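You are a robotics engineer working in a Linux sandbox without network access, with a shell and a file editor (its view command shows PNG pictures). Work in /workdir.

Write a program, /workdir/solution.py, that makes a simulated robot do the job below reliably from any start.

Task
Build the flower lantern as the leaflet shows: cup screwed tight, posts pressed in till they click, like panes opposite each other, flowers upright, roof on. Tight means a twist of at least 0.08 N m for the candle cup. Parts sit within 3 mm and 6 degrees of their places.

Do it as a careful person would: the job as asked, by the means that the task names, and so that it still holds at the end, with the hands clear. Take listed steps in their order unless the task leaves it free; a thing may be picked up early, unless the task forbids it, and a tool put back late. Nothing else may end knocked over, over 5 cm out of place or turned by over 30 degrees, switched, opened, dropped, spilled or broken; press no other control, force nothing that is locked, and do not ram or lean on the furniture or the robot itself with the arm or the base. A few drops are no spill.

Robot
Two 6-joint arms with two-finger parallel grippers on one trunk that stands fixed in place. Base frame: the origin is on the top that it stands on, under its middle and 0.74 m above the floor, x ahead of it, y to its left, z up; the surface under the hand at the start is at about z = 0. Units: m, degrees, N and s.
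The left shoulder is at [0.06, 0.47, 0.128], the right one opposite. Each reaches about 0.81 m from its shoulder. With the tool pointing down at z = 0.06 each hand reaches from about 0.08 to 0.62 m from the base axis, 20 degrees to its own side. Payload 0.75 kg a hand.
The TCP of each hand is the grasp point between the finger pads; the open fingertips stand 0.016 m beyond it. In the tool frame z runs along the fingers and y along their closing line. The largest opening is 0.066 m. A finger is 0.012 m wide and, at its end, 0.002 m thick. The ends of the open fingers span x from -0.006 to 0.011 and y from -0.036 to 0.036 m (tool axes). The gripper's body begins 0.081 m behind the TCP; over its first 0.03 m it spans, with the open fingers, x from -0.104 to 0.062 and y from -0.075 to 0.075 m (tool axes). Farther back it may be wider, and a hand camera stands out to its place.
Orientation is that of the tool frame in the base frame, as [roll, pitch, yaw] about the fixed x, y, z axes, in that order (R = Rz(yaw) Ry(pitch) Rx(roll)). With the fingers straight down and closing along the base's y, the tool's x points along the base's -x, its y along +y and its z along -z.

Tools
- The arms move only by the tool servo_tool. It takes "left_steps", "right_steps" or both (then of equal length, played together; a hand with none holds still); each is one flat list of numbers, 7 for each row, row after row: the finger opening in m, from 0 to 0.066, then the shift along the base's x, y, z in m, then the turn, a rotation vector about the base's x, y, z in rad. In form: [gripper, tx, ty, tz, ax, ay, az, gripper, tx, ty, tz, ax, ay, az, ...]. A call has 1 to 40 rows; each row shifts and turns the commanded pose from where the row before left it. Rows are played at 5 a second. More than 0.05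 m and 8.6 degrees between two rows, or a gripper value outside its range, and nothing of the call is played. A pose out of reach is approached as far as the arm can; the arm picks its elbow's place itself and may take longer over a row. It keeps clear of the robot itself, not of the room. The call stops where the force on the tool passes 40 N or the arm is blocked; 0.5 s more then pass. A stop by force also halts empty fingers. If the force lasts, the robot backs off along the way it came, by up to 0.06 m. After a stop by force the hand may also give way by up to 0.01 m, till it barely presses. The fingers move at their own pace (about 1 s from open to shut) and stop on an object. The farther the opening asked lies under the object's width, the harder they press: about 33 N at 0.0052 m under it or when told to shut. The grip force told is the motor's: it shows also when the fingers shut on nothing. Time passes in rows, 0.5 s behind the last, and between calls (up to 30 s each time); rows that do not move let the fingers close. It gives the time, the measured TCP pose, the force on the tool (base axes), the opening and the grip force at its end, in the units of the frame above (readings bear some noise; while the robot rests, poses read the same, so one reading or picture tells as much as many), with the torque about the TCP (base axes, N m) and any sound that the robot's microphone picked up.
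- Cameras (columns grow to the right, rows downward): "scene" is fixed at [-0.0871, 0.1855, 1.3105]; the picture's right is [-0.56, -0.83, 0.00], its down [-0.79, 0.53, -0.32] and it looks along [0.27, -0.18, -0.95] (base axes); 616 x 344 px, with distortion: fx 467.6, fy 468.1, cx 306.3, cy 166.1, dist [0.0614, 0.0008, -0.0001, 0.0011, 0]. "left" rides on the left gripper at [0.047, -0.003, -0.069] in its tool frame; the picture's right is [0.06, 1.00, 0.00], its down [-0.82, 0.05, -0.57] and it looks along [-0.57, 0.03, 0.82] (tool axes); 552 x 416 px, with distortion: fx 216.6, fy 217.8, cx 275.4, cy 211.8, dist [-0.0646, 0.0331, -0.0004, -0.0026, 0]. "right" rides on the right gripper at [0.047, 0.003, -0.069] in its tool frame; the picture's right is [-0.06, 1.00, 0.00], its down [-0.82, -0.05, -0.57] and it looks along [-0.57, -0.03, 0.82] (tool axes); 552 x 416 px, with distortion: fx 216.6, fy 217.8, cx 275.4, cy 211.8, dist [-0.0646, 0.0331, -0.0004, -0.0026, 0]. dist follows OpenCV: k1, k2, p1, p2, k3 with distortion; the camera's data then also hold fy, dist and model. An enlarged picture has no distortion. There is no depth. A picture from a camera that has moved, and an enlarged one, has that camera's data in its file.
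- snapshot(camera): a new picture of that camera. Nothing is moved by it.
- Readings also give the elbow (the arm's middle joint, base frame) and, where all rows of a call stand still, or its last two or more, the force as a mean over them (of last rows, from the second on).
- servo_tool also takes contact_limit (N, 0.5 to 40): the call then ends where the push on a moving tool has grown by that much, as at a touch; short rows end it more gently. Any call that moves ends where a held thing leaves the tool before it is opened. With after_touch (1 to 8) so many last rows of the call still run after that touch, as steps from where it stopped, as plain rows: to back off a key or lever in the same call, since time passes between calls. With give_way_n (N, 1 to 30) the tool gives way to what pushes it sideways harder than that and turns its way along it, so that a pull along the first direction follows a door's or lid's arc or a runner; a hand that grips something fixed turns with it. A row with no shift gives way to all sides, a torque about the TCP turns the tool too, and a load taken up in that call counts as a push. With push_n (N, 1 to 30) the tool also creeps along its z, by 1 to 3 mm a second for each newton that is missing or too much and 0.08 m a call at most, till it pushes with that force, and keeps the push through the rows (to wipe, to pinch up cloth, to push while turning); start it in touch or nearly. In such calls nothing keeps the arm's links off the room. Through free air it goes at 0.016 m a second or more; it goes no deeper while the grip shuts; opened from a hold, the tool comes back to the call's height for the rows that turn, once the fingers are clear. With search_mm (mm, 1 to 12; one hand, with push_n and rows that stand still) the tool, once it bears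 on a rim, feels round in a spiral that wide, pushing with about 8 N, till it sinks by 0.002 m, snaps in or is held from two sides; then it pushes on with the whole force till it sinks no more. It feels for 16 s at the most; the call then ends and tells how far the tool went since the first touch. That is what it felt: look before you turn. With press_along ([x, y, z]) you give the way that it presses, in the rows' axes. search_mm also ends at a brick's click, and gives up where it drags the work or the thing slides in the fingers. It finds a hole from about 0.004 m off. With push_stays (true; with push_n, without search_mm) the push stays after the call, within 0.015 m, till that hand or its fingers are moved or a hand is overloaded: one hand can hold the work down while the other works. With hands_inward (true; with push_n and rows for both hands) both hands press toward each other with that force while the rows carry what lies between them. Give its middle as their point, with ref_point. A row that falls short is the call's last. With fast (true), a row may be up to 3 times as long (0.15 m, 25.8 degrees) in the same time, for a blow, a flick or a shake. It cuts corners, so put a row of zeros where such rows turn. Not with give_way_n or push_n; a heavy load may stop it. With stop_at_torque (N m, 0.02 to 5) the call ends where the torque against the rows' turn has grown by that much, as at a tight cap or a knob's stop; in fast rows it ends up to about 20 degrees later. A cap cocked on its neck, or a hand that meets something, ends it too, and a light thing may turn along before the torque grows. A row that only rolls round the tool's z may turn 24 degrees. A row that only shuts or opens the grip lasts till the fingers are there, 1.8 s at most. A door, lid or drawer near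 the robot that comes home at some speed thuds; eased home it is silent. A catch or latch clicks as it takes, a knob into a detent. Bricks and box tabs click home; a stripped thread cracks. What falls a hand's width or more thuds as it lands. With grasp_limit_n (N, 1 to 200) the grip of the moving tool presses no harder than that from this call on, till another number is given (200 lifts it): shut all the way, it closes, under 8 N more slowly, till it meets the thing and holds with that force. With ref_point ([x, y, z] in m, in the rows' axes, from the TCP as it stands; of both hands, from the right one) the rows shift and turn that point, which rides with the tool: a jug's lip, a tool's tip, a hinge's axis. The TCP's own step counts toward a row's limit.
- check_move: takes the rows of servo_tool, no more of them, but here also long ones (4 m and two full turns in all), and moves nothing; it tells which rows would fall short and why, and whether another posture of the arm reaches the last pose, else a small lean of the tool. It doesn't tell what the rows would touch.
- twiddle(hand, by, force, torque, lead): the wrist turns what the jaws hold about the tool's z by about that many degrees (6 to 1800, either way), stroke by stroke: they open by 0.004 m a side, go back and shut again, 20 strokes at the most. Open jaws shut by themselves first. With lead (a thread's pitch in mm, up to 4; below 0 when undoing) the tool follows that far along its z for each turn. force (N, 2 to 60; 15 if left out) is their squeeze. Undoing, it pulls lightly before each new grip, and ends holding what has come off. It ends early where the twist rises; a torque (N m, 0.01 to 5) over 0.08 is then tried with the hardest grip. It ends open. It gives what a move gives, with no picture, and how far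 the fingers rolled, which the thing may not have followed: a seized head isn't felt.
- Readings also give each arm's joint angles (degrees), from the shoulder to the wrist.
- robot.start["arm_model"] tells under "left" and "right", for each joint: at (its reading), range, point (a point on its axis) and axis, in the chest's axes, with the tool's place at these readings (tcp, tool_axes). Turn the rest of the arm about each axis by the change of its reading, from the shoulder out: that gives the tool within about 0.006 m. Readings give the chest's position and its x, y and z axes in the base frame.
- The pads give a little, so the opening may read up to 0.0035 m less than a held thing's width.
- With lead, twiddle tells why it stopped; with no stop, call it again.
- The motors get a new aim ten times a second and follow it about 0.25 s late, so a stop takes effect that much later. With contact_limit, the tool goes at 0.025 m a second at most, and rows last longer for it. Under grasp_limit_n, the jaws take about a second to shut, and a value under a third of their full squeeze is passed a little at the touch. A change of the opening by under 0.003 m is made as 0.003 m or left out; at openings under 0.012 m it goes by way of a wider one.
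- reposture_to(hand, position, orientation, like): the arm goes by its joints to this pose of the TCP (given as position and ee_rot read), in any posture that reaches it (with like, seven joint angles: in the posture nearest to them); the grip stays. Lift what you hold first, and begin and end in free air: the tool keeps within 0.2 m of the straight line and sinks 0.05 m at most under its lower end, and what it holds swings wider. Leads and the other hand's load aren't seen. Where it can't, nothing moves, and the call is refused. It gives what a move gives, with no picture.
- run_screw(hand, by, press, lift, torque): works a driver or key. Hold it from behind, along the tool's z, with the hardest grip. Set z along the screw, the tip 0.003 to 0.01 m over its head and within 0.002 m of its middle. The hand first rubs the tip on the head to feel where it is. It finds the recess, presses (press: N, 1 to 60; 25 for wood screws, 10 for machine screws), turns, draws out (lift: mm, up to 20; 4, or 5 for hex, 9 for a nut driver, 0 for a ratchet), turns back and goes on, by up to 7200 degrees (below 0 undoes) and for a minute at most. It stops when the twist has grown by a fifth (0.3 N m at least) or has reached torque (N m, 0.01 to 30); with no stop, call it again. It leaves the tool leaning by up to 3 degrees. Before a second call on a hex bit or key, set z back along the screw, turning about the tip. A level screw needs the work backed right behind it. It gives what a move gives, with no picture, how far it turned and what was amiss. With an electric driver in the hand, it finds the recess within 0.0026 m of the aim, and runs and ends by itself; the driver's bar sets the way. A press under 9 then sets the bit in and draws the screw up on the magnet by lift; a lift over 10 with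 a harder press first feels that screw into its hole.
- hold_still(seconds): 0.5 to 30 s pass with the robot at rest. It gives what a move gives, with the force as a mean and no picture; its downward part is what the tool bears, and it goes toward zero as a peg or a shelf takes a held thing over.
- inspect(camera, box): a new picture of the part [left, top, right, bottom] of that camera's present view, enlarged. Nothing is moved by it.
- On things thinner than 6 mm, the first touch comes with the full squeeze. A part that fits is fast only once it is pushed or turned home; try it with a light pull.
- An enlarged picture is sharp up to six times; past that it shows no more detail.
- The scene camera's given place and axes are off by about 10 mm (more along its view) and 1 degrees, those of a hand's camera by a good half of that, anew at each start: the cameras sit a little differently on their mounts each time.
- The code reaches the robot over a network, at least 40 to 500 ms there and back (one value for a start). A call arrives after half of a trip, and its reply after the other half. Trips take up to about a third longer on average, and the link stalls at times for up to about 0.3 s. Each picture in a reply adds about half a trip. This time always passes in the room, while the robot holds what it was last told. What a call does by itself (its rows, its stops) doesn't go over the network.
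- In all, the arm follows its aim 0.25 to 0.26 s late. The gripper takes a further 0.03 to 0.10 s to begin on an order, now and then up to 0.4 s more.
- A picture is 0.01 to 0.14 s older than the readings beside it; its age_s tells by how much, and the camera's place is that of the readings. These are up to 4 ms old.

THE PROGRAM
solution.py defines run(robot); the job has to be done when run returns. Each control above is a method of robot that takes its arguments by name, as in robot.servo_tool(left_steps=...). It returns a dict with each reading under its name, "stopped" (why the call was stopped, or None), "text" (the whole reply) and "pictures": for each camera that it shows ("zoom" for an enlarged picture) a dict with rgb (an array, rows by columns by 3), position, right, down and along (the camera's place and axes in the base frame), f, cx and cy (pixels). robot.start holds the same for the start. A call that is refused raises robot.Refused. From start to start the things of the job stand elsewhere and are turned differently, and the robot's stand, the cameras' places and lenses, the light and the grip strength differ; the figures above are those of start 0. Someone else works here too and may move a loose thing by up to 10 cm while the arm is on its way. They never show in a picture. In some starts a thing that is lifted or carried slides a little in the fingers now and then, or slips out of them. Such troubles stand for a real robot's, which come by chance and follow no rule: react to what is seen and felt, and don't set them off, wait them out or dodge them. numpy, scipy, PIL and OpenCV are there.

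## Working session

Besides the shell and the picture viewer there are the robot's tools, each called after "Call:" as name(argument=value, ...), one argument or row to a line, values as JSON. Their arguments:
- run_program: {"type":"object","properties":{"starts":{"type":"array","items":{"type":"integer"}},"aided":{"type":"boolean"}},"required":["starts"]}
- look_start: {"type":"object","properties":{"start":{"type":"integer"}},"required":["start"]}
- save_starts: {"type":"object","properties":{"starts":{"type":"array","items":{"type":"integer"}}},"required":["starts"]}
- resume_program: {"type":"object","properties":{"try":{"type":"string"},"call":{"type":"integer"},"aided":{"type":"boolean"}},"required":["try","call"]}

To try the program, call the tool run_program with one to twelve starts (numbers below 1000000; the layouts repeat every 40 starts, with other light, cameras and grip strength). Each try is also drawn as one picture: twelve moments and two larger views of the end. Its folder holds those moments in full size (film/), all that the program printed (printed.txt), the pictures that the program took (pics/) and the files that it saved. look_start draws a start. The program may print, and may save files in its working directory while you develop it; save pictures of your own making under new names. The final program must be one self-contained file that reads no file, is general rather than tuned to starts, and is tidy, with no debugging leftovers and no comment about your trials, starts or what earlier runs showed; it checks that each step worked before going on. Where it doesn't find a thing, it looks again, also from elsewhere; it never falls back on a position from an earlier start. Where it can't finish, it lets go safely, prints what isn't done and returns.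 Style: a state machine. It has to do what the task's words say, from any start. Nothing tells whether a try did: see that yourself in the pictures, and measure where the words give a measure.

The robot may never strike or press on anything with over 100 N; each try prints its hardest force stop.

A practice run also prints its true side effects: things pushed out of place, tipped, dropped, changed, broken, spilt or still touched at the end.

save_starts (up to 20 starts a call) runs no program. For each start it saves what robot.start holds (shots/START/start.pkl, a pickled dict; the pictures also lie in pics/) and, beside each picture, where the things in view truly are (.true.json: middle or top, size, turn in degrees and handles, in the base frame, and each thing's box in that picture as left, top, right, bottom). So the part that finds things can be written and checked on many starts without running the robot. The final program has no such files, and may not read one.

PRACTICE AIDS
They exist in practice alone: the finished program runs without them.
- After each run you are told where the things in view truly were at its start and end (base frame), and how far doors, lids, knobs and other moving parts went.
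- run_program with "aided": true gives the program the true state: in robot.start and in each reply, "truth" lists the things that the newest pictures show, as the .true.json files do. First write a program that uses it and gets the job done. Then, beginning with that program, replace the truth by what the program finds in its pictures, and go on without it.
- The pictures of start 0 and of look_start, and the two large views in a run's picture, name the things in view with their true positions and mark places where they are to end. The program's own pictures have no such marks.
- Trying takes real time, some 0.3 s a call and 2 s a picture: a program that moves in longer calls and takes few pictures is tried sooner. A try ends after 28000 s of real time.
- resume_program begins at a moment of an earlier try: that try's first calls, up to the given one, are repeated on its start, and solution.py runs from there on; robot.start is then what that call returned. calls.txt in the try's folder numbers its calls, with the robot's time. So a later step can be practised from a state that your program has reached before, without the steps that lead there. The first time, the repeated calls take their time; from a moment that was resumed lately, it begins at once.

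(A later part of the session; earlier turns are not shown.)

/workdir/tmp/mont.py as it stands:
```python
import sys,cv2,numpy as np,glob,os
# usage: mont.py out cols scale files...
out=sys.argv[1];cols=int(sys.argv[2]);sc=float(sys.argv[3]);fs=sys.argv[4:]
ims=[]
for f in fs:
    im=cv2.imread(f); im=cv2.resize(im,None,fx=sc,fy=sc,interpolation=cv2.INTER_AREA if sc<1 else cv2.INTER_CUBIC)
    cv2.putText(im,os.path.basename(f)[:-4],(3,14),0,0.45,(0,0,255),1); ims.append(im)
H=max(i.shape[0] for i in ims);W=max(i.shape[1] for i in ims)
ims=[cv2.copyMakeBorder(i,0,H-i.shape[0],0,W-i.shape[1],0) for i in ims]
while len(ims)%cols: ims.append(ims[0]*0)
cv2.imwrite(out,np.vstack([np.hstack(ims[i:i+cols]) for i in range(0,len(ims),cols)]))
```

View /workdir/tmp/m.png

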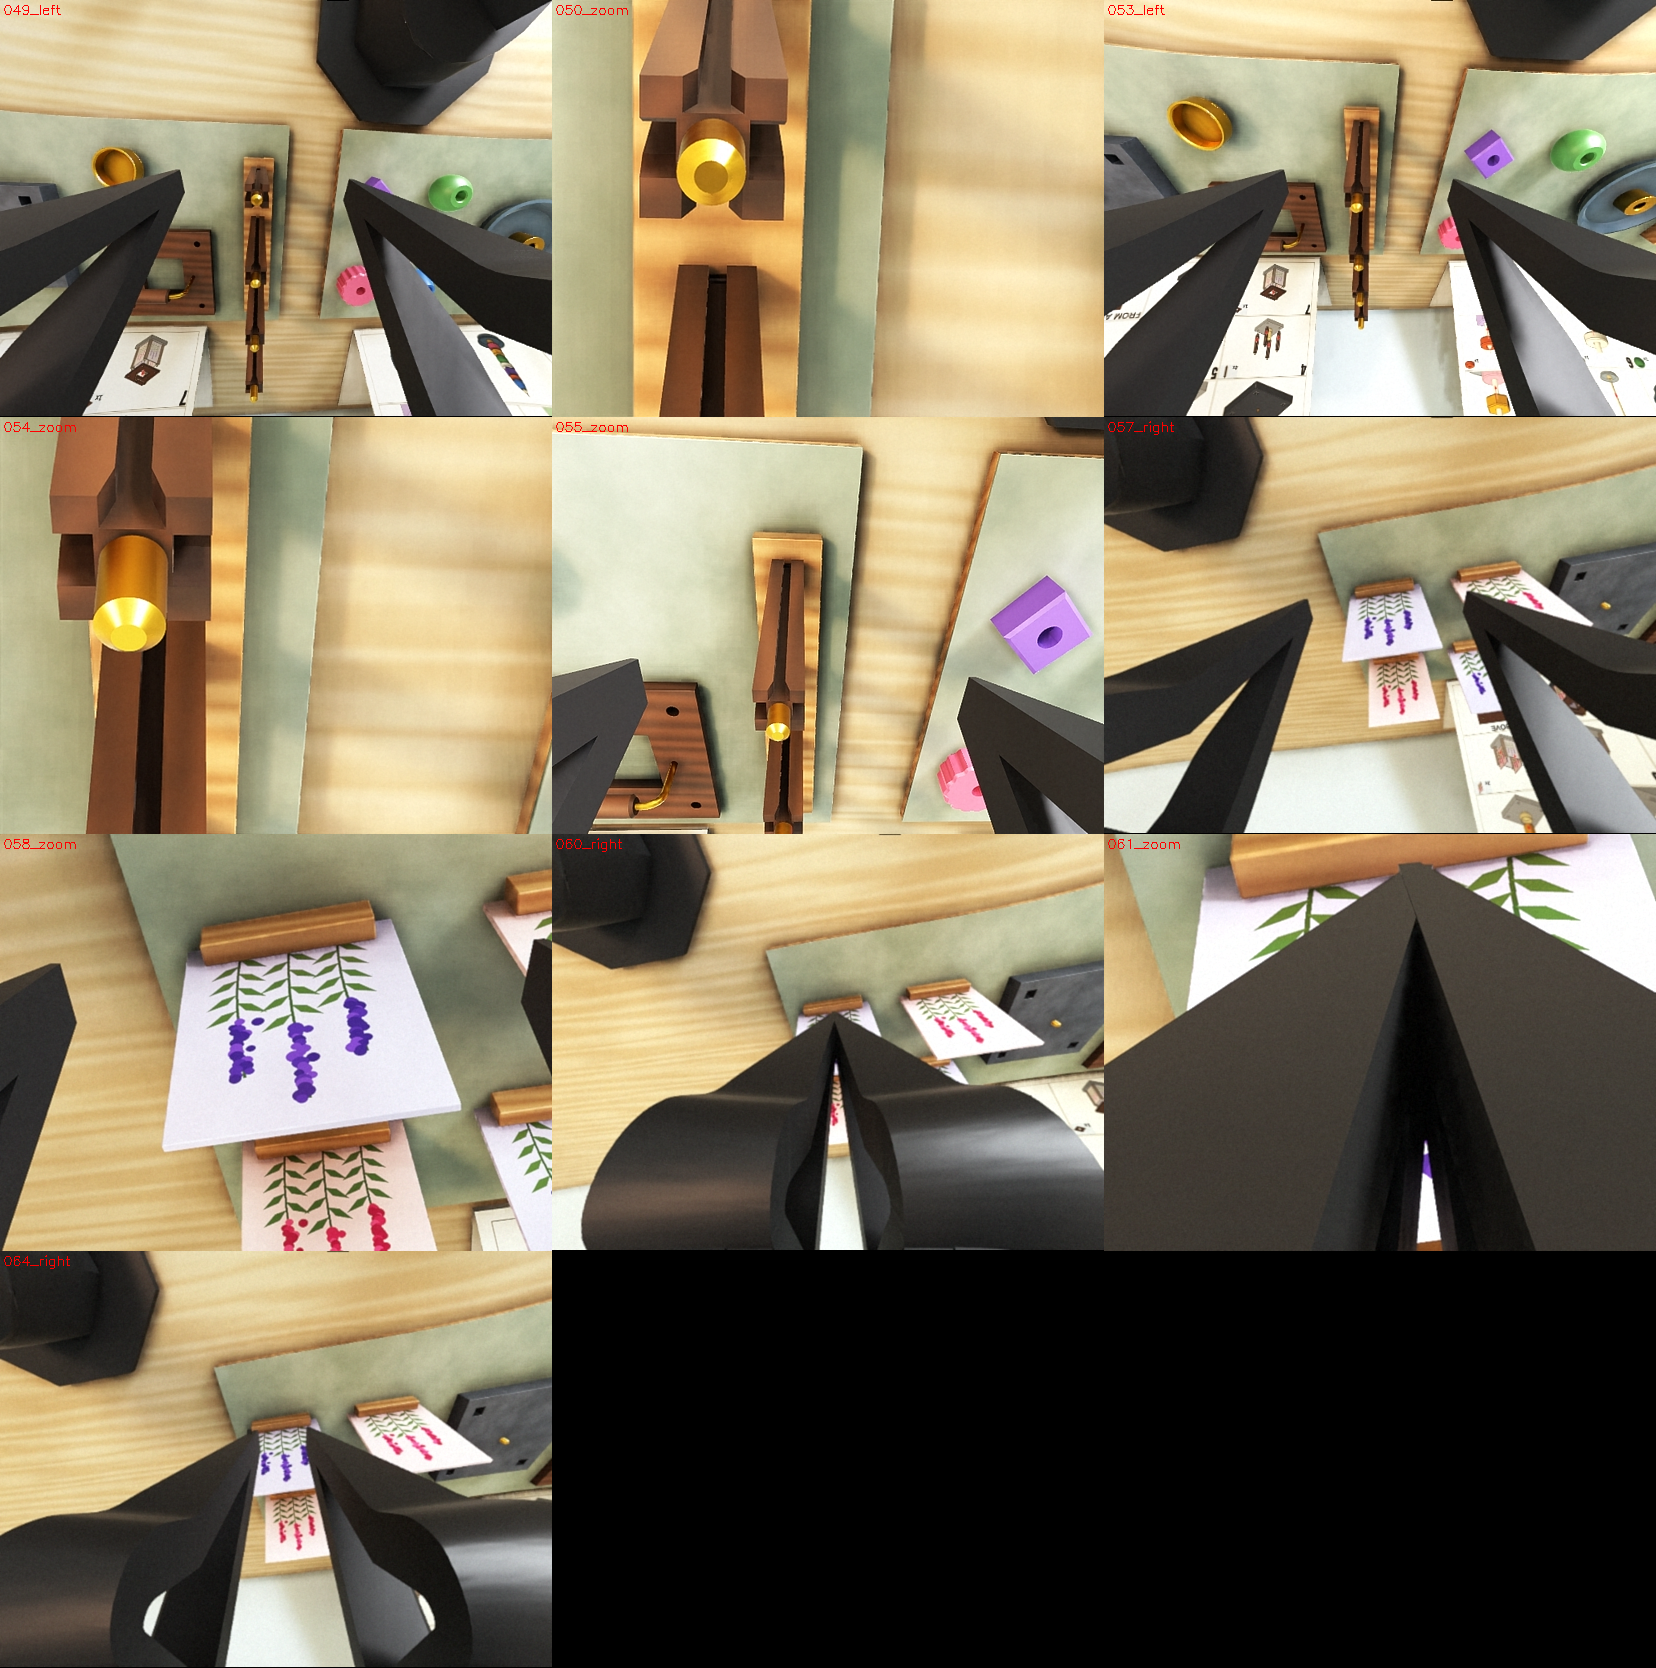

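```bash
cd /workdir; cat > tmp/s3.py <<'E'
import pickle,numpy as np,cv2
ims=[]
for s in range(40):
    st=pickle.load(open(f'shots/{s}/start.pkl','rb'))
    c='left' if s%2==0 else 'right'
    im=st['pictures'][c]['rgb'][:,:,::-1].copy()
    im=cv2.resize(im,None,fx=0.5,fy=0.5,interpolation=cv2.INTER_AREA)
    cv2.putText(im,str(s),(5,20),0,0.6,(0,0,255),2)
    ims.append(im)
ims+= [ims[0]*0]*2
cv2.imwrite('tmp/m.png',np.vstack([np.hstack(ims[i:i+7]) for i in range(0,42,7)]))
from scipy.spatial.transform import Rotation as Ro
np.set_printoptions(precision=4,suppress=True,linewidth=200)
for s in range(0,40,5):
    st=pickle.load(open(f'shots/{s}/start.pkl','rb'))
    for h in ['left','right']:
        p=st['pictures'][h];R=Ro.from_euler('xyz',st[h+'_ee_rot'],degrees=True).as_matrix()
        print(s,h,R.T@(p['position']-st[h+'_position']),R.T@p['right'],R.T@p['along'],p['f'],p['fy'],p['cx'],p['cy'],p['dist'])
E
python3 tmp/s3.py
```

```text
0 left [ 0.0468 -0.0024 -0.0687] [0.0588 0.9982 0.0012] [-0.574   0.0328  0.8182] 216.6 217.8 275.4 211.8 [-0.0646  0.0331 -0.0004 -0.0026  0.    ]
0 right [ 0.0483  0.0031 -0.0695] [-0.0614  0.9981  0.0012] [-0.5742 -0.0363  0.8179] 216.6 217.8 275.4 211.8 [-0.0646  0.0331 -0.0004 -0.0026  0.    ]
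5 left [ 0.0467 -0.0027 -0.0687] [ 0.0612  0.998  -0.0011] [-0.5735  0.036   0.8185] 216.6 217.8 275.4 211.8 [-0.0646  0.0331 -0.0004 -0.0026  0.    ]
5 right [ 0.0478  0.004  -0.0691] [-0.0587  0.9983 -0.0008] [-0.5735 -0.033   0.8186] 216.6 217.8 275.4 211.8 [-0.0646  0.0331 -0.0004 -0.0026  0.    ]
10 left [ 0.0466 -0.0029 -0.0685] [ 0.0588  0.9983 -0.0025] [-0.574   0.0358  0.8181] 216.6 217.8 275.4 211.8 [-0.0646  0.0331 -0.0004 -0.0026  0.    ]
10 right [ 0.0468  0.0037 -0.0693] [-0.0612  0.9981 -0.0015] [-0.5744 -0.034   0.8179] 216.6 217.8 275.4 211.8 [-0.0646  0.0331 -0.0004 -0.0026  0.    ]
15 left [ 0.0475 -0.0029 -0.0687] [0.0603 0.9982 0.001 ] [-0.5749  0.0337  0.8175] 216.6 217.8 275.4 211.8 [-0.0646  0.0331 -0.0004 -0.0026  0.    ]
15 right [ 0.0461  0.0016 -0.0696] [-0.0586  0.9983  0.0007] [-0.5744 -0.0343  0.8179] 216.6 217.8 275.4 211.8 [-0.0646  0.0331 -0.0004 -0.0026  0.    ]
20 left [ 0.0475 -0.0032 -0.0684] [ 0.0573  0.9984 -0.    ] [-0.5746  0.033   0.8178] 216.6 217.8 275.4 211.8 [-0.0646  0.0331 -0.0004 -0.0026  0.    ]
20 right [ 0.0457  0.0016 -0.0699] [-0.0628  0.9981  0.0012] [-0.575  -0.0371  0.8173] 216.6 217.8 275.4 211.8 [-0.0646  0.0331 -0.0004 -0.0026  0.    ]
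25 left [ 0.0467 -0.0032 -0.0685] [ 0.0607  0.9982 -0.0018] [-0.5731  0.0363  0.8186] 216.6 217.8 275.4 211.8 [-0.0646  0.0331 -0.0004 -0.0026  0.    ]
25 right [ 0.0463  0.0036 -0.0692] [-0.0581  0.9983 -0.001 ] [-0.5741 -0.0326  0.8181] 216.6 217.8 275.4 211.8 [-0.0646  0.0331 -0.0004 -0.0026  0.    ]
30 left [ 0.0474 -0.0029 -0.0685] [0.0591 0.9983 0.001 ] [-0.5736  0.0332  0.8185] 216.6 217.8 275.4 211.8 [-0.0646  0.0331 -0.0004 -0.0026  0.    ]
30 right [ 0.0471  0.0012 -0.0695] [-0.0598  0.9983  0.0016] [-0.5743 -0.0358  0.8179] 216.6 217.8 275.4 211.8 [-0.0646  0.0331 -0.0004 -0.0026  0.    ]
35 left [ 0.0474 -0.0028 -0.0687] [0.0589 0.9983 0.0007] [-0.575   0.0333  0.8175] 216.6 217.8 275.4 211.8 [-0.0646  0.0331 -0.0004 -0.0026  0.    ]
35 right [ 0.0464  0.0014 -0.0693] [-0.0592  0.9983  0.0006] [-0.5741 -0.0346  0.818 ] 216.6 217.8 275.4 211.8 [-0.0646  0.0331 -0.0004 -0.0026  0.    ]
```

View /workdir/tmp/m.png

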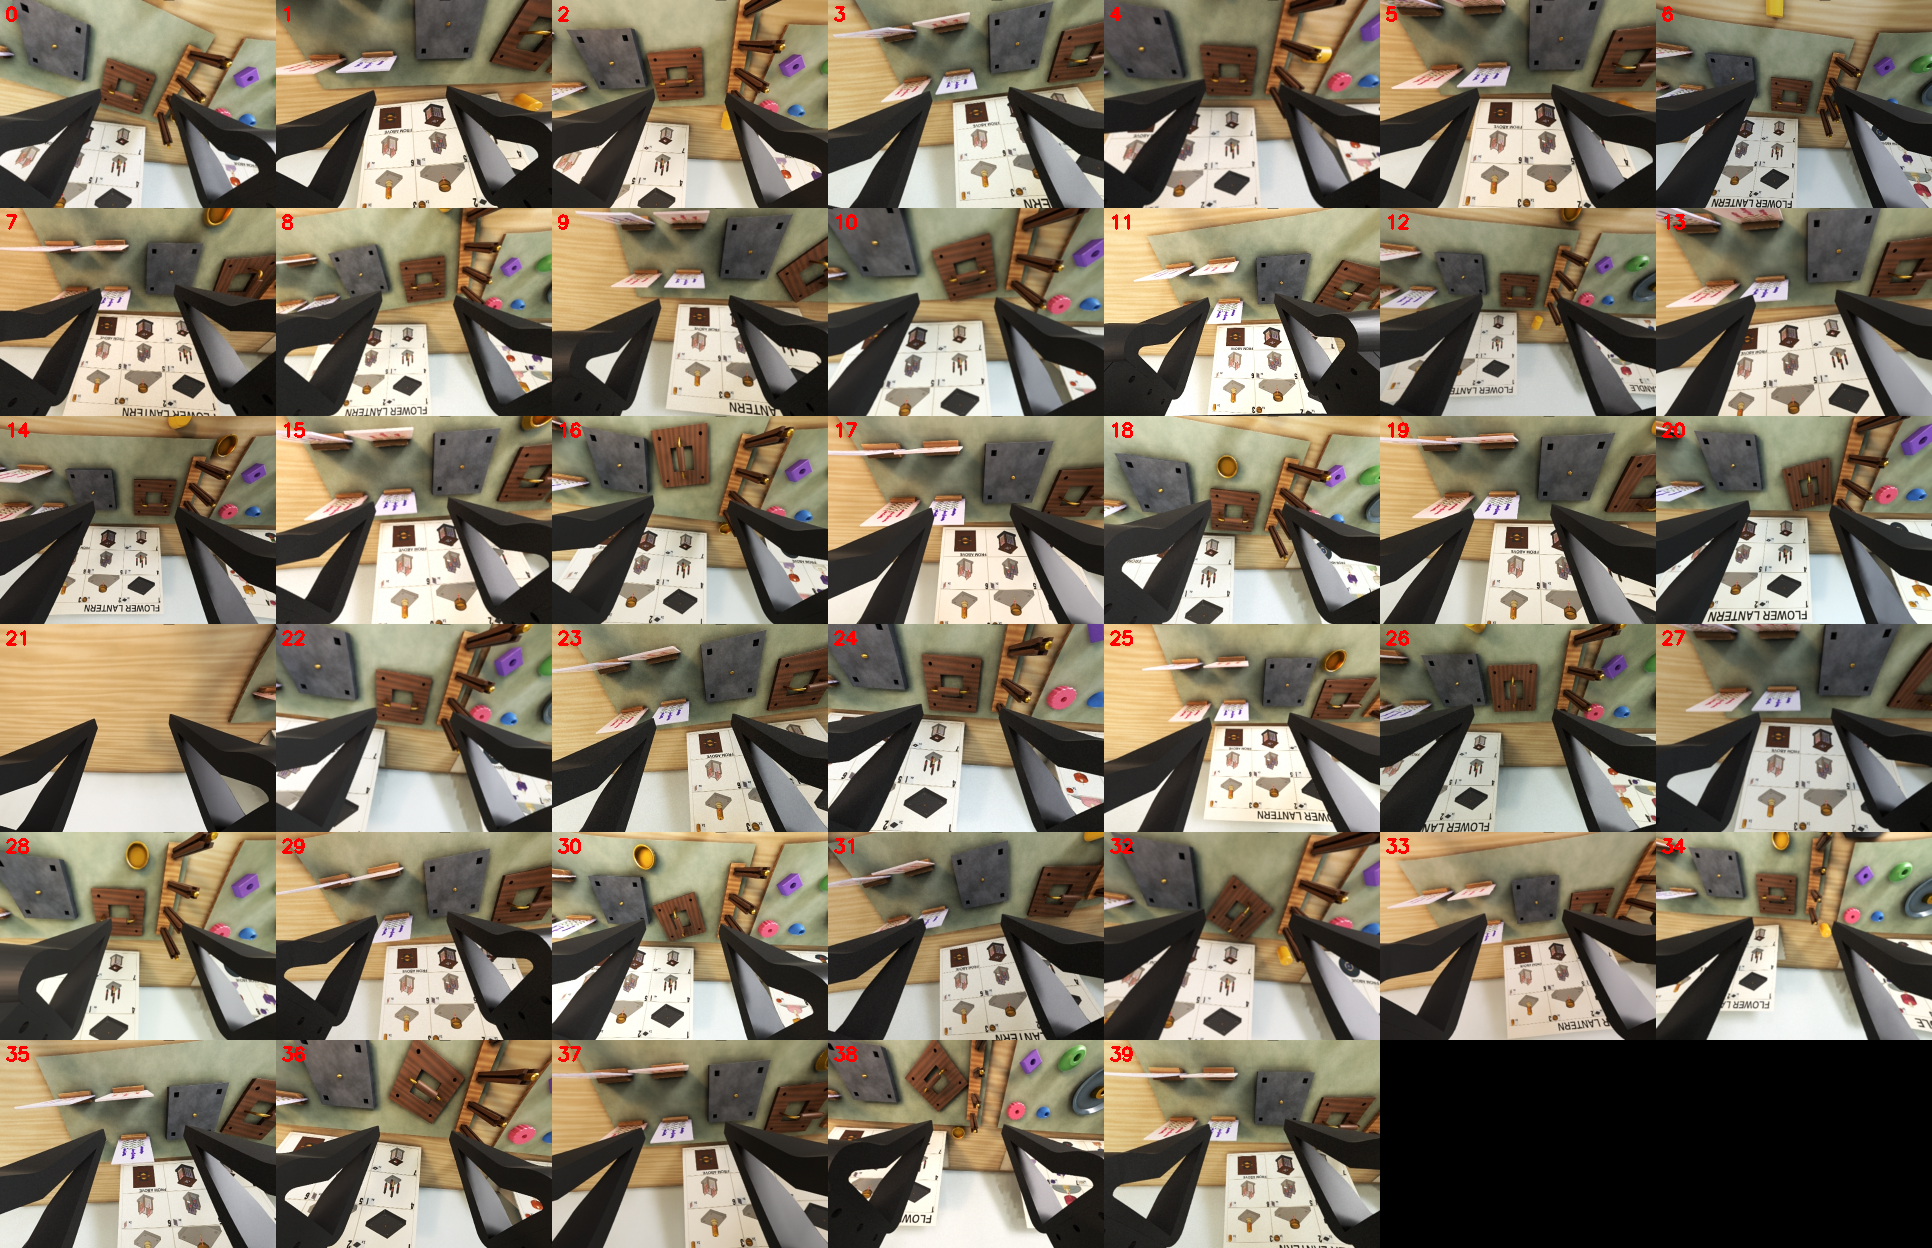

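```bash
cd /workdir; cat > exp/lib0.py <<'E'
import numpy as np, pickle, time
from scipy.spatial.transform import Rotation as Ro
np.set_printoptions(precision=4,suppress=True,linewidth=200)
DOWN=np.diag([-1.,1,-1])
def rz(d): return Ro.from_euler('z',d,degrees=True).as_matrix()
def ry(d): return Ro.from_euler('y',d,degrees=True).as_matrix()
def rx(d): return Ro.from_euler('x',d,degrees=True).as_matrix()
class X:
    def __init__(s,robot):
        s.r=robot; s.last=robot.start; s.g={'left':0.066,'right':0.066}; s.log=[]; s.moves=[]
        s.cmd={h:s.pose(h) for h in s.g}
        for h in s.g:
            if s.last[h+'_grasp_force']>3: s.g[h]=0
            else: s.g[h]=min(0.066,s.last[h+'_finger_gap'])
    def pose(s,h):
        return np.array(s.last[h+'_position']),Ro.from_euler('xyz',s.last[h+'_ee_rot'],degrees=True).as_matrix()
    def call(s,name,**k):
        r=getattr(s.r,name)(**k)
        if 'time' in r and 'left_position' in r:
            s.last=r
            s.moves.append(dict(name=name,k=k,cmd=dict(s.cmd),read={k:v for k,v in r.items() if k not in('pictures','truth')}))
        return r
    def rows(s,h,rows,**k):
        p,R=s.cmd[h]
        for r in np.reshape(rows,(-1,7)):
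            p=p+r[1:4]; R=Ro.from_rotvec(r[4:]).as_matrix()@R
        s.cmd[h]=(p,R)
        r=s.call('servo_tool',**{h+'_steps':[float(x) for x in np.ravel(rows)]},**k)
        if r['stopped']: s.cmd[h]=s.pose(h)
        return r
    def step(s,h,d,rv=(0,0,0),g=None,n=None,v=0.03,tail=0,**k):
        if g is not None: s.g[h]=g
        d=np.array(d,float); rv=np.array(rv,float)
        if n is None: n=int(max(1,np.ceil(np.linalg.norm(d)/v),np.ceil(np.linalg.norm(rv)/0.12)))
        return s.rows(h,[s.g[h],*(d/n),*(rv/n)]*n+[s.g[h],0,0,0,0,0,0]*tail,**k)
    def go(s,h,p,R,g=None,**k):
        p0,R0=s.cmd[h]
        r=s.step(h,np.array(p)-p0,Ro.from_matrix(R@R0.T).as_rotvec(),g,**k)
        s.err(h,'go')
        return r
    def err(s,h,tag):
        p1,R1=s.pose(h); p,R=s.cmd[h]; r=s.last
        print(tag,h,np.round(p,3),'err mm',np.round((p1-p)*1000,1),'deg',np.round(np.degrees(Ro.from_matrix(R1@R.T).as_rotvec()),1),r['stopped'],'F',r[h+'_ft_force'])
    def show(s,h,tag=''):
        r=s.last
        print(tag,'t',r['time'],'p',r[h+'_position'],'rot',r[h+'_ee_rot'],'F',r[h+'_ft_force'],'T',r[h+'_torque'],'gap',r[h+'_finger_gap'],r[h+'_grasp_force'],'stop',r['stopped'],[k for k in r if k not in s.r.start and 'allow' not in k and 'mean' not in k])
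    def pic(s,cam,box=None,tag=''):
        r=s.call('snapshot',camera=cam) if box is None else s.call('inspect',camera=cam,box=[int(b) for b in box])
        p=list(r['pictures'].values())[0]
        s.log.append(dict(pic=p,cam=cam,box=box,tag=tag,read={k:v for k,v in s.last.items() if k not in('pictures','truth')},truth=r.get('truth'),nmove=len(s.moves)))
        return p
    def save(s): pickle.dump(dict(log=s.log,moves=s.moves,start=s.r.start),open('log.pkl','wb'))
    def look(s,h,target,dist,az,el,roll=0,**k):
        R=rz(az)@ry(el-55.2)@DOWN@rz(roll)
        along=R@np.array([-0.57,0,0.82])
        c=np.array(target)-dist*along
        return s.go(h,c-R@np.array([0.047,0,-0.069]),R,**k)
E
cat exp/lib0.py > solution.py; cat >> solution.py <<'E'
def run(robot):
    x=X(robot)
    pl=[t for t in robot.start['truth'] if 'plinth' in t['name']][0]['centre']
    rng=np.random.default_rng(1)
    for h,sg in(('left',1),('right',-1)):
        x.go(h,[0.22,0.32*sg,0.3],DOWN)
    for h,sg in(('left',1),('right',-1)):
        x.go(h,[0.16,0.15*sg,0.2],rz(-60*sg)@ry(30)@DOWN)
        for g in (0.066,0.044,0.022,0.0):
            x.step(h,[0,0,0],g=g,n=6); x.pic(h,tag='finger'); x.pic(h,[138,90,414,298],tag='fingerz')
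        x.go(h,[0.25,0.1*sg,0.28],DOWN,g=0.066)
        for i in range(22):
            az=rng.uniform(-110,110)-20*sg; el=rng.uniform(45,80); d=rng.uniform(0.26,0.34)
            t=np.array([pl[0],pl[1],0.03])+[*rng.uniform(-0.04,0.04,2),0]+0.06*np.array([np.cos(np.radians(az)),np.sin(np.radians(az)),0])
            x.look(h,t,d,az,el,tail=2); x.pic(h,tag='kin')
        x.go(h,[0.22,0.32*sg,0.3],DOWN)
    x.save()
E
```

```text
(no output)
```

Call:
run_program(
  starts=[3,12,25],
  aided=true,
)

```text
start 3: the program ran to its end; ended at 177 s after 120 calls; force stops 0; side effects: none; picture: runs/006_start3/film.png
truly, at the start (base frame, m): lantern plinth middle [0.313, 0.0, 0.025], turned -90.0 degrees; beeswax candle middle [0.02, 0.201, 0.032], turned 42.0 degrees; lavender pane middle [0.373, -0.155, 0.067], turned -90.0 degrees; heather pane middle [0.373, -0.28, 0.067], turned -90.0 degrees; heather pane middle [0.253, -0.155, 0.067], turned -90.0 degrees; lavender pane middle [0.253, -0.28, 0.067], turned -90.0 degrees; lantern roof middle [0.368, 0.18, 0.04], turned -90.0 degrees; candle cup middle [0.226, 0.151, 0.024], turned -144.0 degrees; grooved post middle [0.228, 0.305, 0.081], turned -90.0 degrees; grooved post middle [0.288, 0.305, 0.081], turned -90.0 degrees; grooved post middle [0.348, 0.305, 0.081], turned -90.0 degrees; grooved post middle [0.408, 0.305, 0.081], turned -90.0 degrees; flower lantern work board middle [0.313, 0.0, 0.014], turned -90.0 degrees; pink fluted bead middle [0.383, 0.45, 0.023], turned -90.0 degrees; flower lantern leaflet middle [0.566, 0.017, 0.133], turned -90.0 degrees; purple square bead middle [0.253, 0.45, 0.024], turned -42.0 degrees
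truly, at the end (base frame, m): lantern plinth middle [0.313, 0.0, 0.025], turned -90.0 degrees; beeswax candle middle [0.02, 0.201, 0.032], turned 42.0 degrees; lavender pane middle [0.373, -0.155, 0.067], turned -90.0 degrees; heather pane middle [0.373, -0.28, 0.067], turned -90.0 degrees; heather pane middle [0.253, -0.155, 0.067], turned -90.0 degrees; lavender pane middle [0.253, -0.28, 0.067], turned -90.0 degrees; lantern roof middle [0.368, 0.18, 0.04], turned -90.0 degrees; candle cup middle [0.226, 0.151, 0.024], turned -144.0 degrees; grooved post middle [0.228, 0.305, 0.081], turned -90.0 degrees; grooved post middle [0.288, 0.305, 0.081], turned -90.0 degrees; grooved post middle [0.348, 0.305, 0.081], turned -90.0 degrees; grooved post middle [0.408, 0.305, 0.081], turned -90.0 degrees; purple square bead middle [0.253, 0.45, 0.024], turned -42.0 degrees; green ball bead middle [0.243, 0.55, 0.029], turned -90.0 degrees; pink fluted bead middle [0.383, 0.45, 0.023], turned -90.0 degrees; blue cone bead middle [0.383, 0.55, 0.025], turned -90.0 degrees
deg [-1.   0.7  0.5] None F [-0.9, -1.3, -4.0]
go right [0.273 0.056 0.175] err mm [ -3.1 -27.4  22.8] deg [0.5 0.5 6. ] None F [0.9, 1.0, 1.2]
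go right [0.302 0.042 0.208] err mm [-21.3 -19.6 -13.1] deg [-5.3 -3.9 23.1] None F [-0.5, -1.0, -2.7]
go right [ 0.299 -0.007  0.255] err mm [-23.2  -0.1 -25.8] deg [  5.7 -10.5 -25. ] None F [-2.6, -3.1, 0.0]
go right [ 0.229 -0.004  0.174] err mm [-22.7  -1.1 -32.3] deg [  5.7 -13.8 -22.7] None F [2.2, 11.0, 2.0]
go right [0.291 0.04  0.26 ] err mm [-30.4  -6.  -34.4] deg [ -2.3 -15.1 -23.6] None F [-1.8, -3.4, 0.0]
go right [ 0.319 -0.042  0.257] err mm [-31.   -4.5 -46.3] deg [ 13.    0.6 -23.6] None F [4.4, 6.6, 0.4]
go right [0.275 0.03  0.2  ] err mm [-30.5  -9.  -36.7] deg [-13.7  -8.8 -23. ] None F [-4.5, -11.0, -2.9]
go right [ 0.305 -0.103  0.225] err mm [-32.1  -5.4 -41.3] deg [ 13.7   6.  -22.9] None F [4.1, 4.4, -1.0]
go right [ 0.364 -0.067  0.201] err mm [-35.1  -7.4 -35.3] deg [  8.2  13.  -23.3] None F [-7.0, -8.6, -2.3]
go right [ 0.269 -0.039  0.192] err mm [-30.6  -7.5 -41.9] deg [ 14.9   4.3 -22.3] None F [4.5, 7.9, 0.3]
go right [0.345 0.001 0.252] err mm [-32.3  -6.5 -36.3] deg [ -4.3 -14.  -23.2] None F [-7.2, -11.5, -6.1]
go right [0.224 0.066 0.245] err mm [-33.6  -7.  -39. ] deg [ -0.8 -15.7 -22.3] None F [-1.0, -8.7, -3.0]
go right [ 0.289 -0.07   0.222] err mm [-30.5  -5.1 -40.2] deg [ 14.    3.1 -23.1] None F [4.4, 8.9, 0.4]
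go right [ 0.265 -0.05   0.183] err mm [-31.4  -7.1 -29.8] deg [ 15.4  -9.3 -21.2] None F [0.8, -0.2, 1.4]
go right [ 0.336 -0.073  0.197] err mm [-32.9 -10.1 -34.4] deg [ 14.4   1.6 -23.1] None F [-4.7, -6.8, -2.7]
go right [ 0.364 -0.001  0.224] err mm [-29.7  -8.5 -35. ] deg [ -9.1 -12.  -23.3] None F [-6.6, -11.0, -4.0]
go right [ 0.333 -0.059  0.219] err mm [-28.8  -7.7 -42.2] deg [ 12.4   2.5 -24.2] None F [7.1, 11.6, 2.8]
go right [ 0.23  -0.03   0.211] err mm [-30.6  -7.4 -39.8] deg [  6.8 -12.9 -22.5] None F [0.6, 3.5, -1.4]
go right [ 0.267 -0.007  0.234] err mm [-31.4  -8.8 -33.6] deg [ 12.   -8.8 -23. ] None F [-2.5, -8.4, -3.7]
go right [ 0.329 -0.04   0.212] err mm [-31.6  -9.1 -33.7] deg [ 13.6  -1.8 -23.6] None F [-6.7, -8.3, -3.3]
go right [ 0.34  -0.013  0.245] err mm [-29.5  -9.8 -34.2] deg [-15.4  -1.7 -23.6] None F [-5.6, -10.0, -5.8]
go right [ 0.275 -0.045  0.167] err mm [-29.4  -9.  -39.4] deg [ 16.2  -2.2 -21.6] None F [3.7, 7.8, 1.0]
go right [ 0.22 -0.32  0.3 ] err mm [-31.7  -7.  -32.4] deg [  6.2 -13.8 -22.1] None F [0.2, -0.2, -3.6]

start 12: the program ran to its end; ended at 195 s after 120 calls; force stops 0; side effects: none; picture: runs/006_start12/film.png
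truly, at the start (base frame, m): lantern plinth middle [0.363, 0.05, 0.025], turned -90.0 degrees; beeswax candle middle [0.57, 0.325, 0.019], turned 81.0 degrees; lavender pane middle [0.423, -0.105, 0.067], turned -90.0 degrees; heather pane middle [0.423, -0.23, 0.067], turned -90.0 degrees; heather pane middle [0.303, -0.105, 0.067], turned -90.0 degrees; lavender pane middle [0.303, -0.23, 0.067], turned -90.0 degrees; lantern roof middle [0.418, 0.23, 0.04], turned -90.0 degrees; candle cup middle [0.184, 0.344, 0.013], turned 29.0 degrees; grooved post middle [0.278, 0.355, 0.081], turned -90.0 degrees; grooved post middle [0.338, 0.355, 0.081], turned -90.0 degrees; grooved post middle [0.398, 0.355, 0.081], turned -90.0 degrees; grooved post middle [0.458, 0.355, 0.081], turned -90.0 degrees; flower lantern work board middle [0.363, 0.05, 0.014], turned -90.0 degrees; flower lantern leaflet middle [0.621, 0.021, 0.133], turned -89.0 degrees; purple square bead middle [0.303, 0.5, 0.024], turned -42.0 degrees; pink fluted bead middle [0.433, 0.5, 0.023], turned -90.0 degrees
truly, at the end (base frame, m): lantern plinth middle [0.363, 0.05, 0.025], turned -90.0 degrees; beeswax candle middle [0.57, 0.325, 0.019], turned 81.0 degrees; lavender pane middle [0.423, -0.105, 0.067], turned -90.0 degrees; heather pane middle [0.423, -0.23, 0.067], turned -90.0 degrees; heather pane middle [0.303, -0.105, 0.067], turned -90.0 degrees; lavender pane middle [0.303, -0.23, 0.067], turned -90.0 degrees; lantern roof middle [0.418, 0.23, 0.04], turned -90.0 degrees; candle cup middle [0.184, 0.344, 0.013], turned 29.0 degrees; grooved post middle [0.278, 0.355, 0.081], turned -90.0 degrees; grooved post middle [0.338, 0.355, 0.081], turned -90.0 degrees; grooved post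 middle [0.398, 0.355, 0.081], turned -90.0 degrees; grooved post middle [0.458, 0.355, 0.081], turned -90.0 degrees; purple square bead middle [0.303, 0.5, 0.024], turned -42.0 degrees; green ball bead middle [0.293, 0.6, 0.029], turned -90.0 degrees; pink fluted bead middle [0.433, 0.5, 0.023], turned -90.0 degrees
err mm [-1.8 -0.3 -3.6] deg [-0.9  0.7  0.7] None F [-0.9, -1.3, -4.1]
go right [0.323 0.106 0.175] err mm [ -35.4 -102.5   52.6] deg [ 0.6  3.5 16.7] None F [-2.6, -6.0, -2.7]
go right [0.352 0.092 0.208] err mm [-52.7 -93.2  23.4] deg [-2.6 -3.1 33.4] None F [0.5, 1.5, -1.3]
go right [0.349 0.043 0.255] err mm [-52.7 -56.7 -14.6] deg [  4.7 -14.7 -44.1] None F [-0.1, 2.5, -2.7]
go right [0.279 0.046 0.174] err mm [-53.5 -58.3 -10.3] deg [ 11.2 -17.6 -41.6] None F [1.5, 1.7, -0.4]
go right [0.341 0.09  0.26 ] err mm [-65.5 -69.6 -24.2] deg [ -3.3 -19.  -42. ] None F [-2.6, -7.0, -2.8]
go right [0.369 0.008 0.257] err mm [-64.3 -66.1 -32.2] deg [ 16.8   0.1 -42.4] None F [4.5, 6.6, 0.6]
go right [0.325 0.08  0.2  ] err mm [-62.2 -72.1 -19.9] deg [-16.  -12.5 -35.4] None F [-4.7, -14.5, -5.0]
go right [ 0.355 -0.053  0.225] err mm [-65.7 -71.8 -25.1] deg [ 17.6   9.8 -34.8] None F [-0.2, -0.7, -2.3]
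go right [ 0.414 -0.017  0.201] err mm [-66.4 -71.8 -20.5] deg [  9.2  17.8 -35.4] None F [-8.0, -7.9, -3.9]
go right [0.319 0.011 0.192] err mm [-63.6 -71.2 -25.1] deg [ 19.7   7.9 -33.8] None F [4.4, 7.6, 1.3]
go right [0.395 0.051 0.252] err mm [-64.5 -70.5 -19. ] deg [ -5.6 -17.7 -35.8] None F [-8.3, -13.4, -7.0]
go right [0.274 0.116 0.245] err mm [-65.6 -71.9 -20.7] deg [  0.9 -20.2 -34.3] None F [-2.8, -11.7, -5.4]
go right [ 0.339 -0.02   0.222] err mm [-61.5 -70.  -23.9] deg [ 18.5   6.  -35.4] None F [5.2, 6.8, 1.1]
go right [0.315 0.    0.183] err mm [-64.2 -72.1 -13.1] deg [ 22.3 -10.3 -32. ] None F [0.2, -0.9, 0.6]
go right [ 0.386 -0.023  0.197] err mm [-65.  -75.4 -18. ] deg [ 18.5   3.6 -35.8] None F [-5.5, -6.3, -3.3]
go right [0.414 0.049 0.224] err mm [-62.3 -72.8 -19. ] deg [-11.5 -14.8 -35.9] None F [-8.1, -12.2, -5.3]
go right [ 0.383 -0.009  0.219] err mm [-61.4 -70.4 -25. ] deg [ 16.    4.  -36.6] None F [6.2, 8.0, 2.7]
go right [0.28  0.02  0.211] err mm [-62.1 -71.4 -18.8] deg [ 11.6 -16.1 -34.7] None F [1.0, 3.4, 0.6]
go right [0.317 0.043 0.234] err mm [-62.4 -74.  -16.7] deg [ 17.   -9.6 -35.4] None F [-3.2, -8.1, -4.4]
go right [0.379 0.01  0.212] err mm [-63.8 -74.6 -17.3] deg [ 17.5  -0.8 -36.5] None F [-5.5, -8.5, -3.6]
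go right [0.39  0.037 0.245] err mm [-62.3 -73.8 -17.6] deg [-19.   -2.  -36.1] None F [-6.2, -11.5, -6.6]
go right [0.325 0.005 0.167] err mm [-64.2 -71.8 -22. ] deg [ 23.   -0.5 -32.6] None F [3.9, 7.6, 0.5]
go right [ 0.22 -0.32  0.3 ] err mm [-62.3 -71.5 -14.8] deg [ 10.9 -17.4 -34.3] None F [-0.2, 0.8, -4.7]

start 25: the program ran to its end; ended at 197 s after 120 calls; force stops 0; side effects: none; picture: runs/006_start25/film.png
truly, at the start (base frame, m): lantern plinth middle [0.313, -0.1, 0.025], turned -90.0 degrees; beeswax candle middle [0.126, 0.004, 0.032], turned -155.0 degrees; lavender pane middle [0.373, -0.255, 0.067], turned -90.0 degrees; heather pane middle [0.373, -0.38, 0.067], turned -90.0 degrees; heather pane middle [0.253, -0.255, 0.067], turned -90.0 degrees; lavender pane middle [0.253, -0.38, 0.067], turned -90.0 degrees; lantern roof middle [0.368, 0.08, 0.04], turned -90.0 degrees; candle cup middle [0.258, 0.007, 0.024], turned -95.0 degrees; grooved post middle [0.228, 0.205, 0.081], turned -90.0 degrees; grooved post middle [0.288, 0.205, 0.081], turned -90.0 degrees; grooved post middle [0.348, 0.205, 0.081], turned -90.0 degrees; grooved post middle [0.408, 0.205, 0.081], turned -90.0 degrees; flower lantern work board middle [0.313, -0.1, 0.014], turned -90.0 degrees; flower lantern leaflet middle [0.569, -0.132, 0.133], turned -91.0 degrees; pink fluted bead middle [0.383, 0.35, 0.023], turned -90.0 degrees; purple square bead middle [0.253, 0.35, 0.024], turned -42.0 degrees
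truly, at the end (base frame, m): lantern plinth middle [0.313, -0.1, 0.025], turned -90.0 degrees; beeswax candle middle [0.126, 0.004, 0.032], turned -155.0 degrees; lavender pane middle [0.373, -0.255, 0.067], turned -90.0 degrees; heather pane middle [0.373, -0.38, 0.067], turned -90.0 degrees; heather pane middle [0.253, -0.255, 0.067], turned -90.0 degrees; lavender pane middle [0.253, -0.38, 0.067], turned -90.0 degrees; lantern roof middle [0.368, 0.08, 0.04], turned -90.0 degrees; candle cup middle [0.258, 0.007, 0.024], turned -95.0 degrees; grooved post middle [0.228, 0.205, 0.081], turned -90.0 degrees; grooved post middle [0.288, 0.205, 0.081], turned -90.0 degrees; grooved post middle [0.348, 0.205, 0.081], turned -90.0 degrees; grooved post middle [0.408, 0.205, 0.081], turned -90.0 degrees; green ball bead middle [0.243, 0.45, 0.029], turned -90.0 degrees; purple square bead middle [0.253, 0.35, 0.024], turned -42.0 degrees; candle dish middle [0.313, 0.58, 0.026], turned -90.0 degrees; flower lantern work board middle [0.313, -0.1, 0.014], turned -90.0 degrees
.2 -0.5] deg [ 0.3  0.4 -0.6] None F [-2.4, -7.9, -2.8]
go right [ 0.25 -0.1   0.28] err mm [ -0.5  -0.4 -10.1] deg [-1.5  0.7  0.4] None F [0.0, -1.0, -2.4]
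go right [ 0.273 -0.044  0.175] err mm [-0.9 -2.8 -2.4] deg [-0.6 -0.4  0.2] None F [-2.4, -6.8, -2.4]
go right [ 0.302 -0.058  0.208] err mm [ -0.9  -0.3 -13. ] deg [-2.3  0.1  0.4] None F [-1.2, -0.2, -3.4]
go right [ 0.299 -0.107  0.255] err mm [ 0.2  1.3 -3.8] deg [ 0.2 -0.4 -3.9] None F [-5.8, -6.8, -4.3]
go right [ 0.229 -0.104  0.174] err mm [-0.2  1.8 -8.4] deg [-0.  -0.7 -3.1] None F [3.3, 7.7, 2.4]
go right [ 0.291 -0.06   0.26 ] err mm [ 0.2 -0.3 -3.4] deg [-0.7 -1.3 -3.8] None F [-7.0, -9.9, -5.9]
go right [ 0.319 -0.142  0.257] err mm [ -0.8   3.3 -11.1] deg [-0.2  1.5 -3.6] None F [8.0, 10.4, 4.8]
go right [ 0.275 -0.07   0.2  ] err mm [ -0.2   2.  -10. ] deg [-2.4 -0.2 -3.4] None F [4.2, 8.3, 2.6]
go right [ 0.305 -0.203  0.225] err mm [-1.1  3.8 -6.3] deg [ 0.4  2.3 -3.6] None F [5.6, 6.3, 1.0]
go right [ 0.364 -0.167  0.201] err mm [-4.9  0.6 -4.1] deg [-0.3  2.5 -3.6] None F [-1.4, -2.0, 0.5]
go right [ 0.269 -0.139  0.192] err mm [-0.5  1.1 -7.8] deg [ 0.   1.8 -3.6] None F [4.6, 7.8, 1.9]
go right [ 0.345 -0.099  0.252] err mm [-1.1  1.4 -3.4] deg [-1.2 -0.7 -3.4] None F [-10.1, -9.3, -6.0]
go right [ 0.224 -0.034  0.245] err mm [ -2.7   4.6 -11.7] deg [-1.5 -0.5 -3.3] None F [5.4, 13.2, 5.3]
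go right [ 0.289 -0.17   0.222] err mm [-1.5  2.4 -5. ] deg [-0.1  1.7 -3.8] None F [5.2, 7.9, 2.7]
go right [ 0.265 -0.15   0.183] err mm [-1.9  1.3 -4.1] deg [ 0.8  0.5 -3.3] None F [3.2, 5.6, 2.2]
go right [ 0.336 -0.173  0.197] err mm [-4.3 -0.3 -1.8] deg [ 0.8  1.4 -3.6] None F [-5.1, -6.1, -3.7]
go right [ 0.364 -0.101  0.224] err mm [-2.2  0.7 -1.7] deg [-1.7 -0.2 -3.3] None F [-9.3, -8.0, -5.4]
go right [ 0.333 -0.159  0.219] err mm [ 1.2  1.4 -7.3] deg [-0.6  1.8 -4.2] None F [7.7, 8.9, 2.5]
go right [ 0.23  -0.13   0.211] err mm [ 1.1  0.6 -4.8] deg [-0.3 -0.1 -3.7] None F [4.6, 7.4, 2.1]
go right [ 0.267 -0.107  0.234] err mm [-1.8 -0.3 -1.2] deg [ 0.8 -0.  -3.8] None F [-4.3, -6.9, -4.4]
go right [ 0.329 -0.14   0.212] err mm [-2.5 -0.3 -1.6] deg [ 0.3  0.8 -3.8] None F [-6.2, -7.4, -4.2]
go right [ 0.34  -0.113  0.245] err mm [ 2.1  0.8 -9. ] deg [-2.4  1.2 -3.6] None F [6.4, 4.9, 1.6]
go right [ 0.275 -0.145  0.167] err mm [ 0.3 -0.5 -4.2] deg [ 0.8  1.6 -3.8] None F [4.3, 6.4, 1.7]
go right [ 0.22 -0.32  0.3 ] err mm [ 0.6  1.  -2.5] deg [ 0.2 -0.1 -3.3] None F [0.9, 0.7, -3.2]
```

```bash
cd /workdir; ls runs
```

```text
002_start1
004_start8
005_start3
006_start12
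006_start25
006_start3
```

```bash
cd /workdir; cat > tmp/a1.py <<'E'
import pickle,numpy as np
from scipy.spatial.transform import Rotation as Ro
np.set_printoptions(precision=4,suppress=True,linewidth=200)
D=pickle.load(open('runs/006_start12/log.pkl','rb'))
known=('time','left_','right_','chest','left joints','right joints')
for i,m in enumerate(D['moves']):
    ex=[l for l in m['read']['text'].split('\n') if not l.startswith(known)]
    if ex: print(i,ex,[k for k in m['read'] if not k.startswith(known)], m['read']['left_joint angles' if 'left_steps' in m['k'] else 'right_joint angles'])
am=D['start']['arm_model']
def fk(h,q):
    a=am[h];T=np.eye(4)
    for j in range(7):
        if j==2: continue
        R=Ro.from_rotvec(np.array(a['axis'][j])/np.linalg.norm(a['axis'][j])*np.radians(q[j]-a['at'][j])).as_matrix()
        p=np.array(a['point'][j]);M=np.eye(4);M[:3,:3]=R;M[:3,3]=p-R@p;T=T@M
    E=np.eye(4);E[:3,:3]=np.array(a['tool_axes']).T;E[:3,3]=a['tcp']
    T=T@E;T[2,3]+=0.128
    return T
for h in am:
    print(h,'zero',fk(h,[0]*7))
    a=am[h]
    T=np.eye(4)
    for j in range(7):
        if j==2: continue
        print(j,T[:3,:3]@a['point'][j]+T[:3,3],T[:3,:3]@a['axis'][j])
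        R=Ro.from_rotvec(np.array(a['axis'][j])/np.linalg.norm(a['axis'][j])*np.radians(-a['at'][j])).as_matrix()
        p=np.array(a['point'][j]);M=np.eye(4);M[:3,:3]=R;M[:3,3]=p-R@p;T=T@M
    E=[]
    for m in D['moves']:
        if h+'_steps' not in m['k']: continue
        r=m['read'];T=fk(h,r[h+'_joint angles']);R=Ro.from_euler('xyz',r[h+'_ee_rot'],degrees=True).as_matrix()
        E.append([*(T[:3,3]-r[h+'_position'])*1000,*np.degrees(Ro.from_matrix(T[:3,:3]@R.T).as_rotvec())])
    print(np.mean(E,0),np.std(E,0))
E
python3 tmp/a1.py; python3 tmp/mont.py tmp/m.png 4 0.85 $(ls runs/006_start12/pics/*.png | grep -v 000_ | head -8)
```

```text
8 ['left hand out of reach, approached as far as the arm can: row 4 (row 4: joint 5 at its end (1 is at the shoulder); short by 0.015 m and 2.0 degrees)'] ['stopped', 'text', 'left hand out of reach, approached as far as the arm can'] [53.0, 43.1, 0.0, 20.3, 8.8, 125.0, 49.5]
15 ['left hand out of reach, approached as far as the arm can: row 11 (row 11: joint 5 at its end (1 is at the shoulder); short by 0.012 m and 6.0 degrees)'] ['stopped', 'text', 'left hand out of reach, approached as far as the arm can'] [76.1, 49.1, 0.0, 15.6, -21.3, 125.9, 123.3]
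19 ['left hand out of reach, approached as far as the arm can: row 17 (row 17: joint 5 at its end (1 is at the shoulder); short by 0.004 m and 7.0 degrees)'] ['stopped', 'text', 'left hand out of reach, approached as far as the arm can'] [54.5, 27.0, 0.0, 40.3, 2.7, 125.4, -40.3]
37 ['right hand out of reach, approached as far as the arm can: row 5 (row 5: the arm is stretched; short by 0.012 m and 2.0 degrees)'] ['stopped', 'text', 'right hand out of reach, approached as far as the arm can'] [66.0, 47.0, 0.0, 15.8, -4.8, 117.6, 80.5]
38 ['right hand out of reach, approached as far as the arm can: row 3 (row 3: the arm is stretched; short by 0.01 m and 6.0 degrees)'] ['stopped', 'text', 'right hand out of reach, approached as far as the arm can'] [63.3, 47.3, 0.0, 14.2, -1.1, 118.1, 91.1]
39 ['right hand out of reach, approached as far as the arm can: row 4 (row 4: the arm is stretched; short by 0.003 m and 3.0 degrees)'] ['stopped', 'text', 'right hand out of reach, approached as far as the arm can'] [61.1, 47.6, 0.0, 11.7, 4.5, 122.2, 68.7]
41 ['right hand out of reach, approached as far as the arm can: row 4 (row 4: the arm is stretched; short by 0.022 m and 4.0 degrees)'] ['stopped', 'text', 'right hand out of reach, approached as far as the arm can'] [70.5, 46.0, 0.0, 16.6, -12.2, 113.7, 127.8]
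43 ['right hand out of reach, approached as far as the arm can: row 22 (row 22: joint 6 at its end (1 is at the shoulder); short by 0.004 m and 6.0 degrees)'] ['stopped', 'text', 'right hand out of reach, approached as far as the arm can'] [71.8, 46.5, 0.0, 27.6, -13.5, 114.1, 175.1]
left zero [[ 1.      0.0008 -0.0008  0.1195]
 [-0.0007  1.      0.      0.47  ]
 [ 0.0008 -0.0001  1.      0.9279]
 [ 0.      0.      0.      1.    ]]
0 [ 0.06   0.47  -0.048] [ 0.  0. -1.]
1 [0.06 0.47 0.  ] [0.0001 1.     0.    ]
3 [0.1195 0.47   0.3   ] [ 0.0001  1.     -0.    ]
4 [0.1195 0.47   0.5001] [-0.0001 -0.     -1.    ]
5 [0.1195 0.47   0.6001] [-0.  1. -0.]
6 [0.1196 0.47   0.7049] [-0. -0. -1.]
[-0.0699 -0.0166  0.0139 -0.0003 -0.0036 -0.016 ] [0.1633 0.1741 0.2821 0.047  0.0444 0.0491]
right zero [[ 1.     -0.0008 -0.0007  0.1195]
 [ 0.0008  1.     -0.     -0.47  ]
 [ 0.0007 -0.      1.      0.9278]
 [ 0.      0.      0.      1.    ]]
0 [ 0.06  -0.47  -0.048] [0. 0. 1.]
1 [ 0.06 -0.47  0.  ] [-0.      0.9999  0.    ]
3 [ 0.1195 -0.4699  0.3   ] [-0.      0.9999  0.    ]
4 [ 0.1195 -0.47    0.5   ] [0. 0. 1.]
5 [ 0.1196 -0.47    0.6   ] [0. 1. 0.]
6 [ 0.1196 -0.47    0.7048] [ 0.0001 -0.      1.    ]
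[ 0.005  -0.0181 -0.0252 -0.0041  0.0144 -0.0113] [0.2338 0.166  0.286  0.0726 0.0453 0.0539]
```

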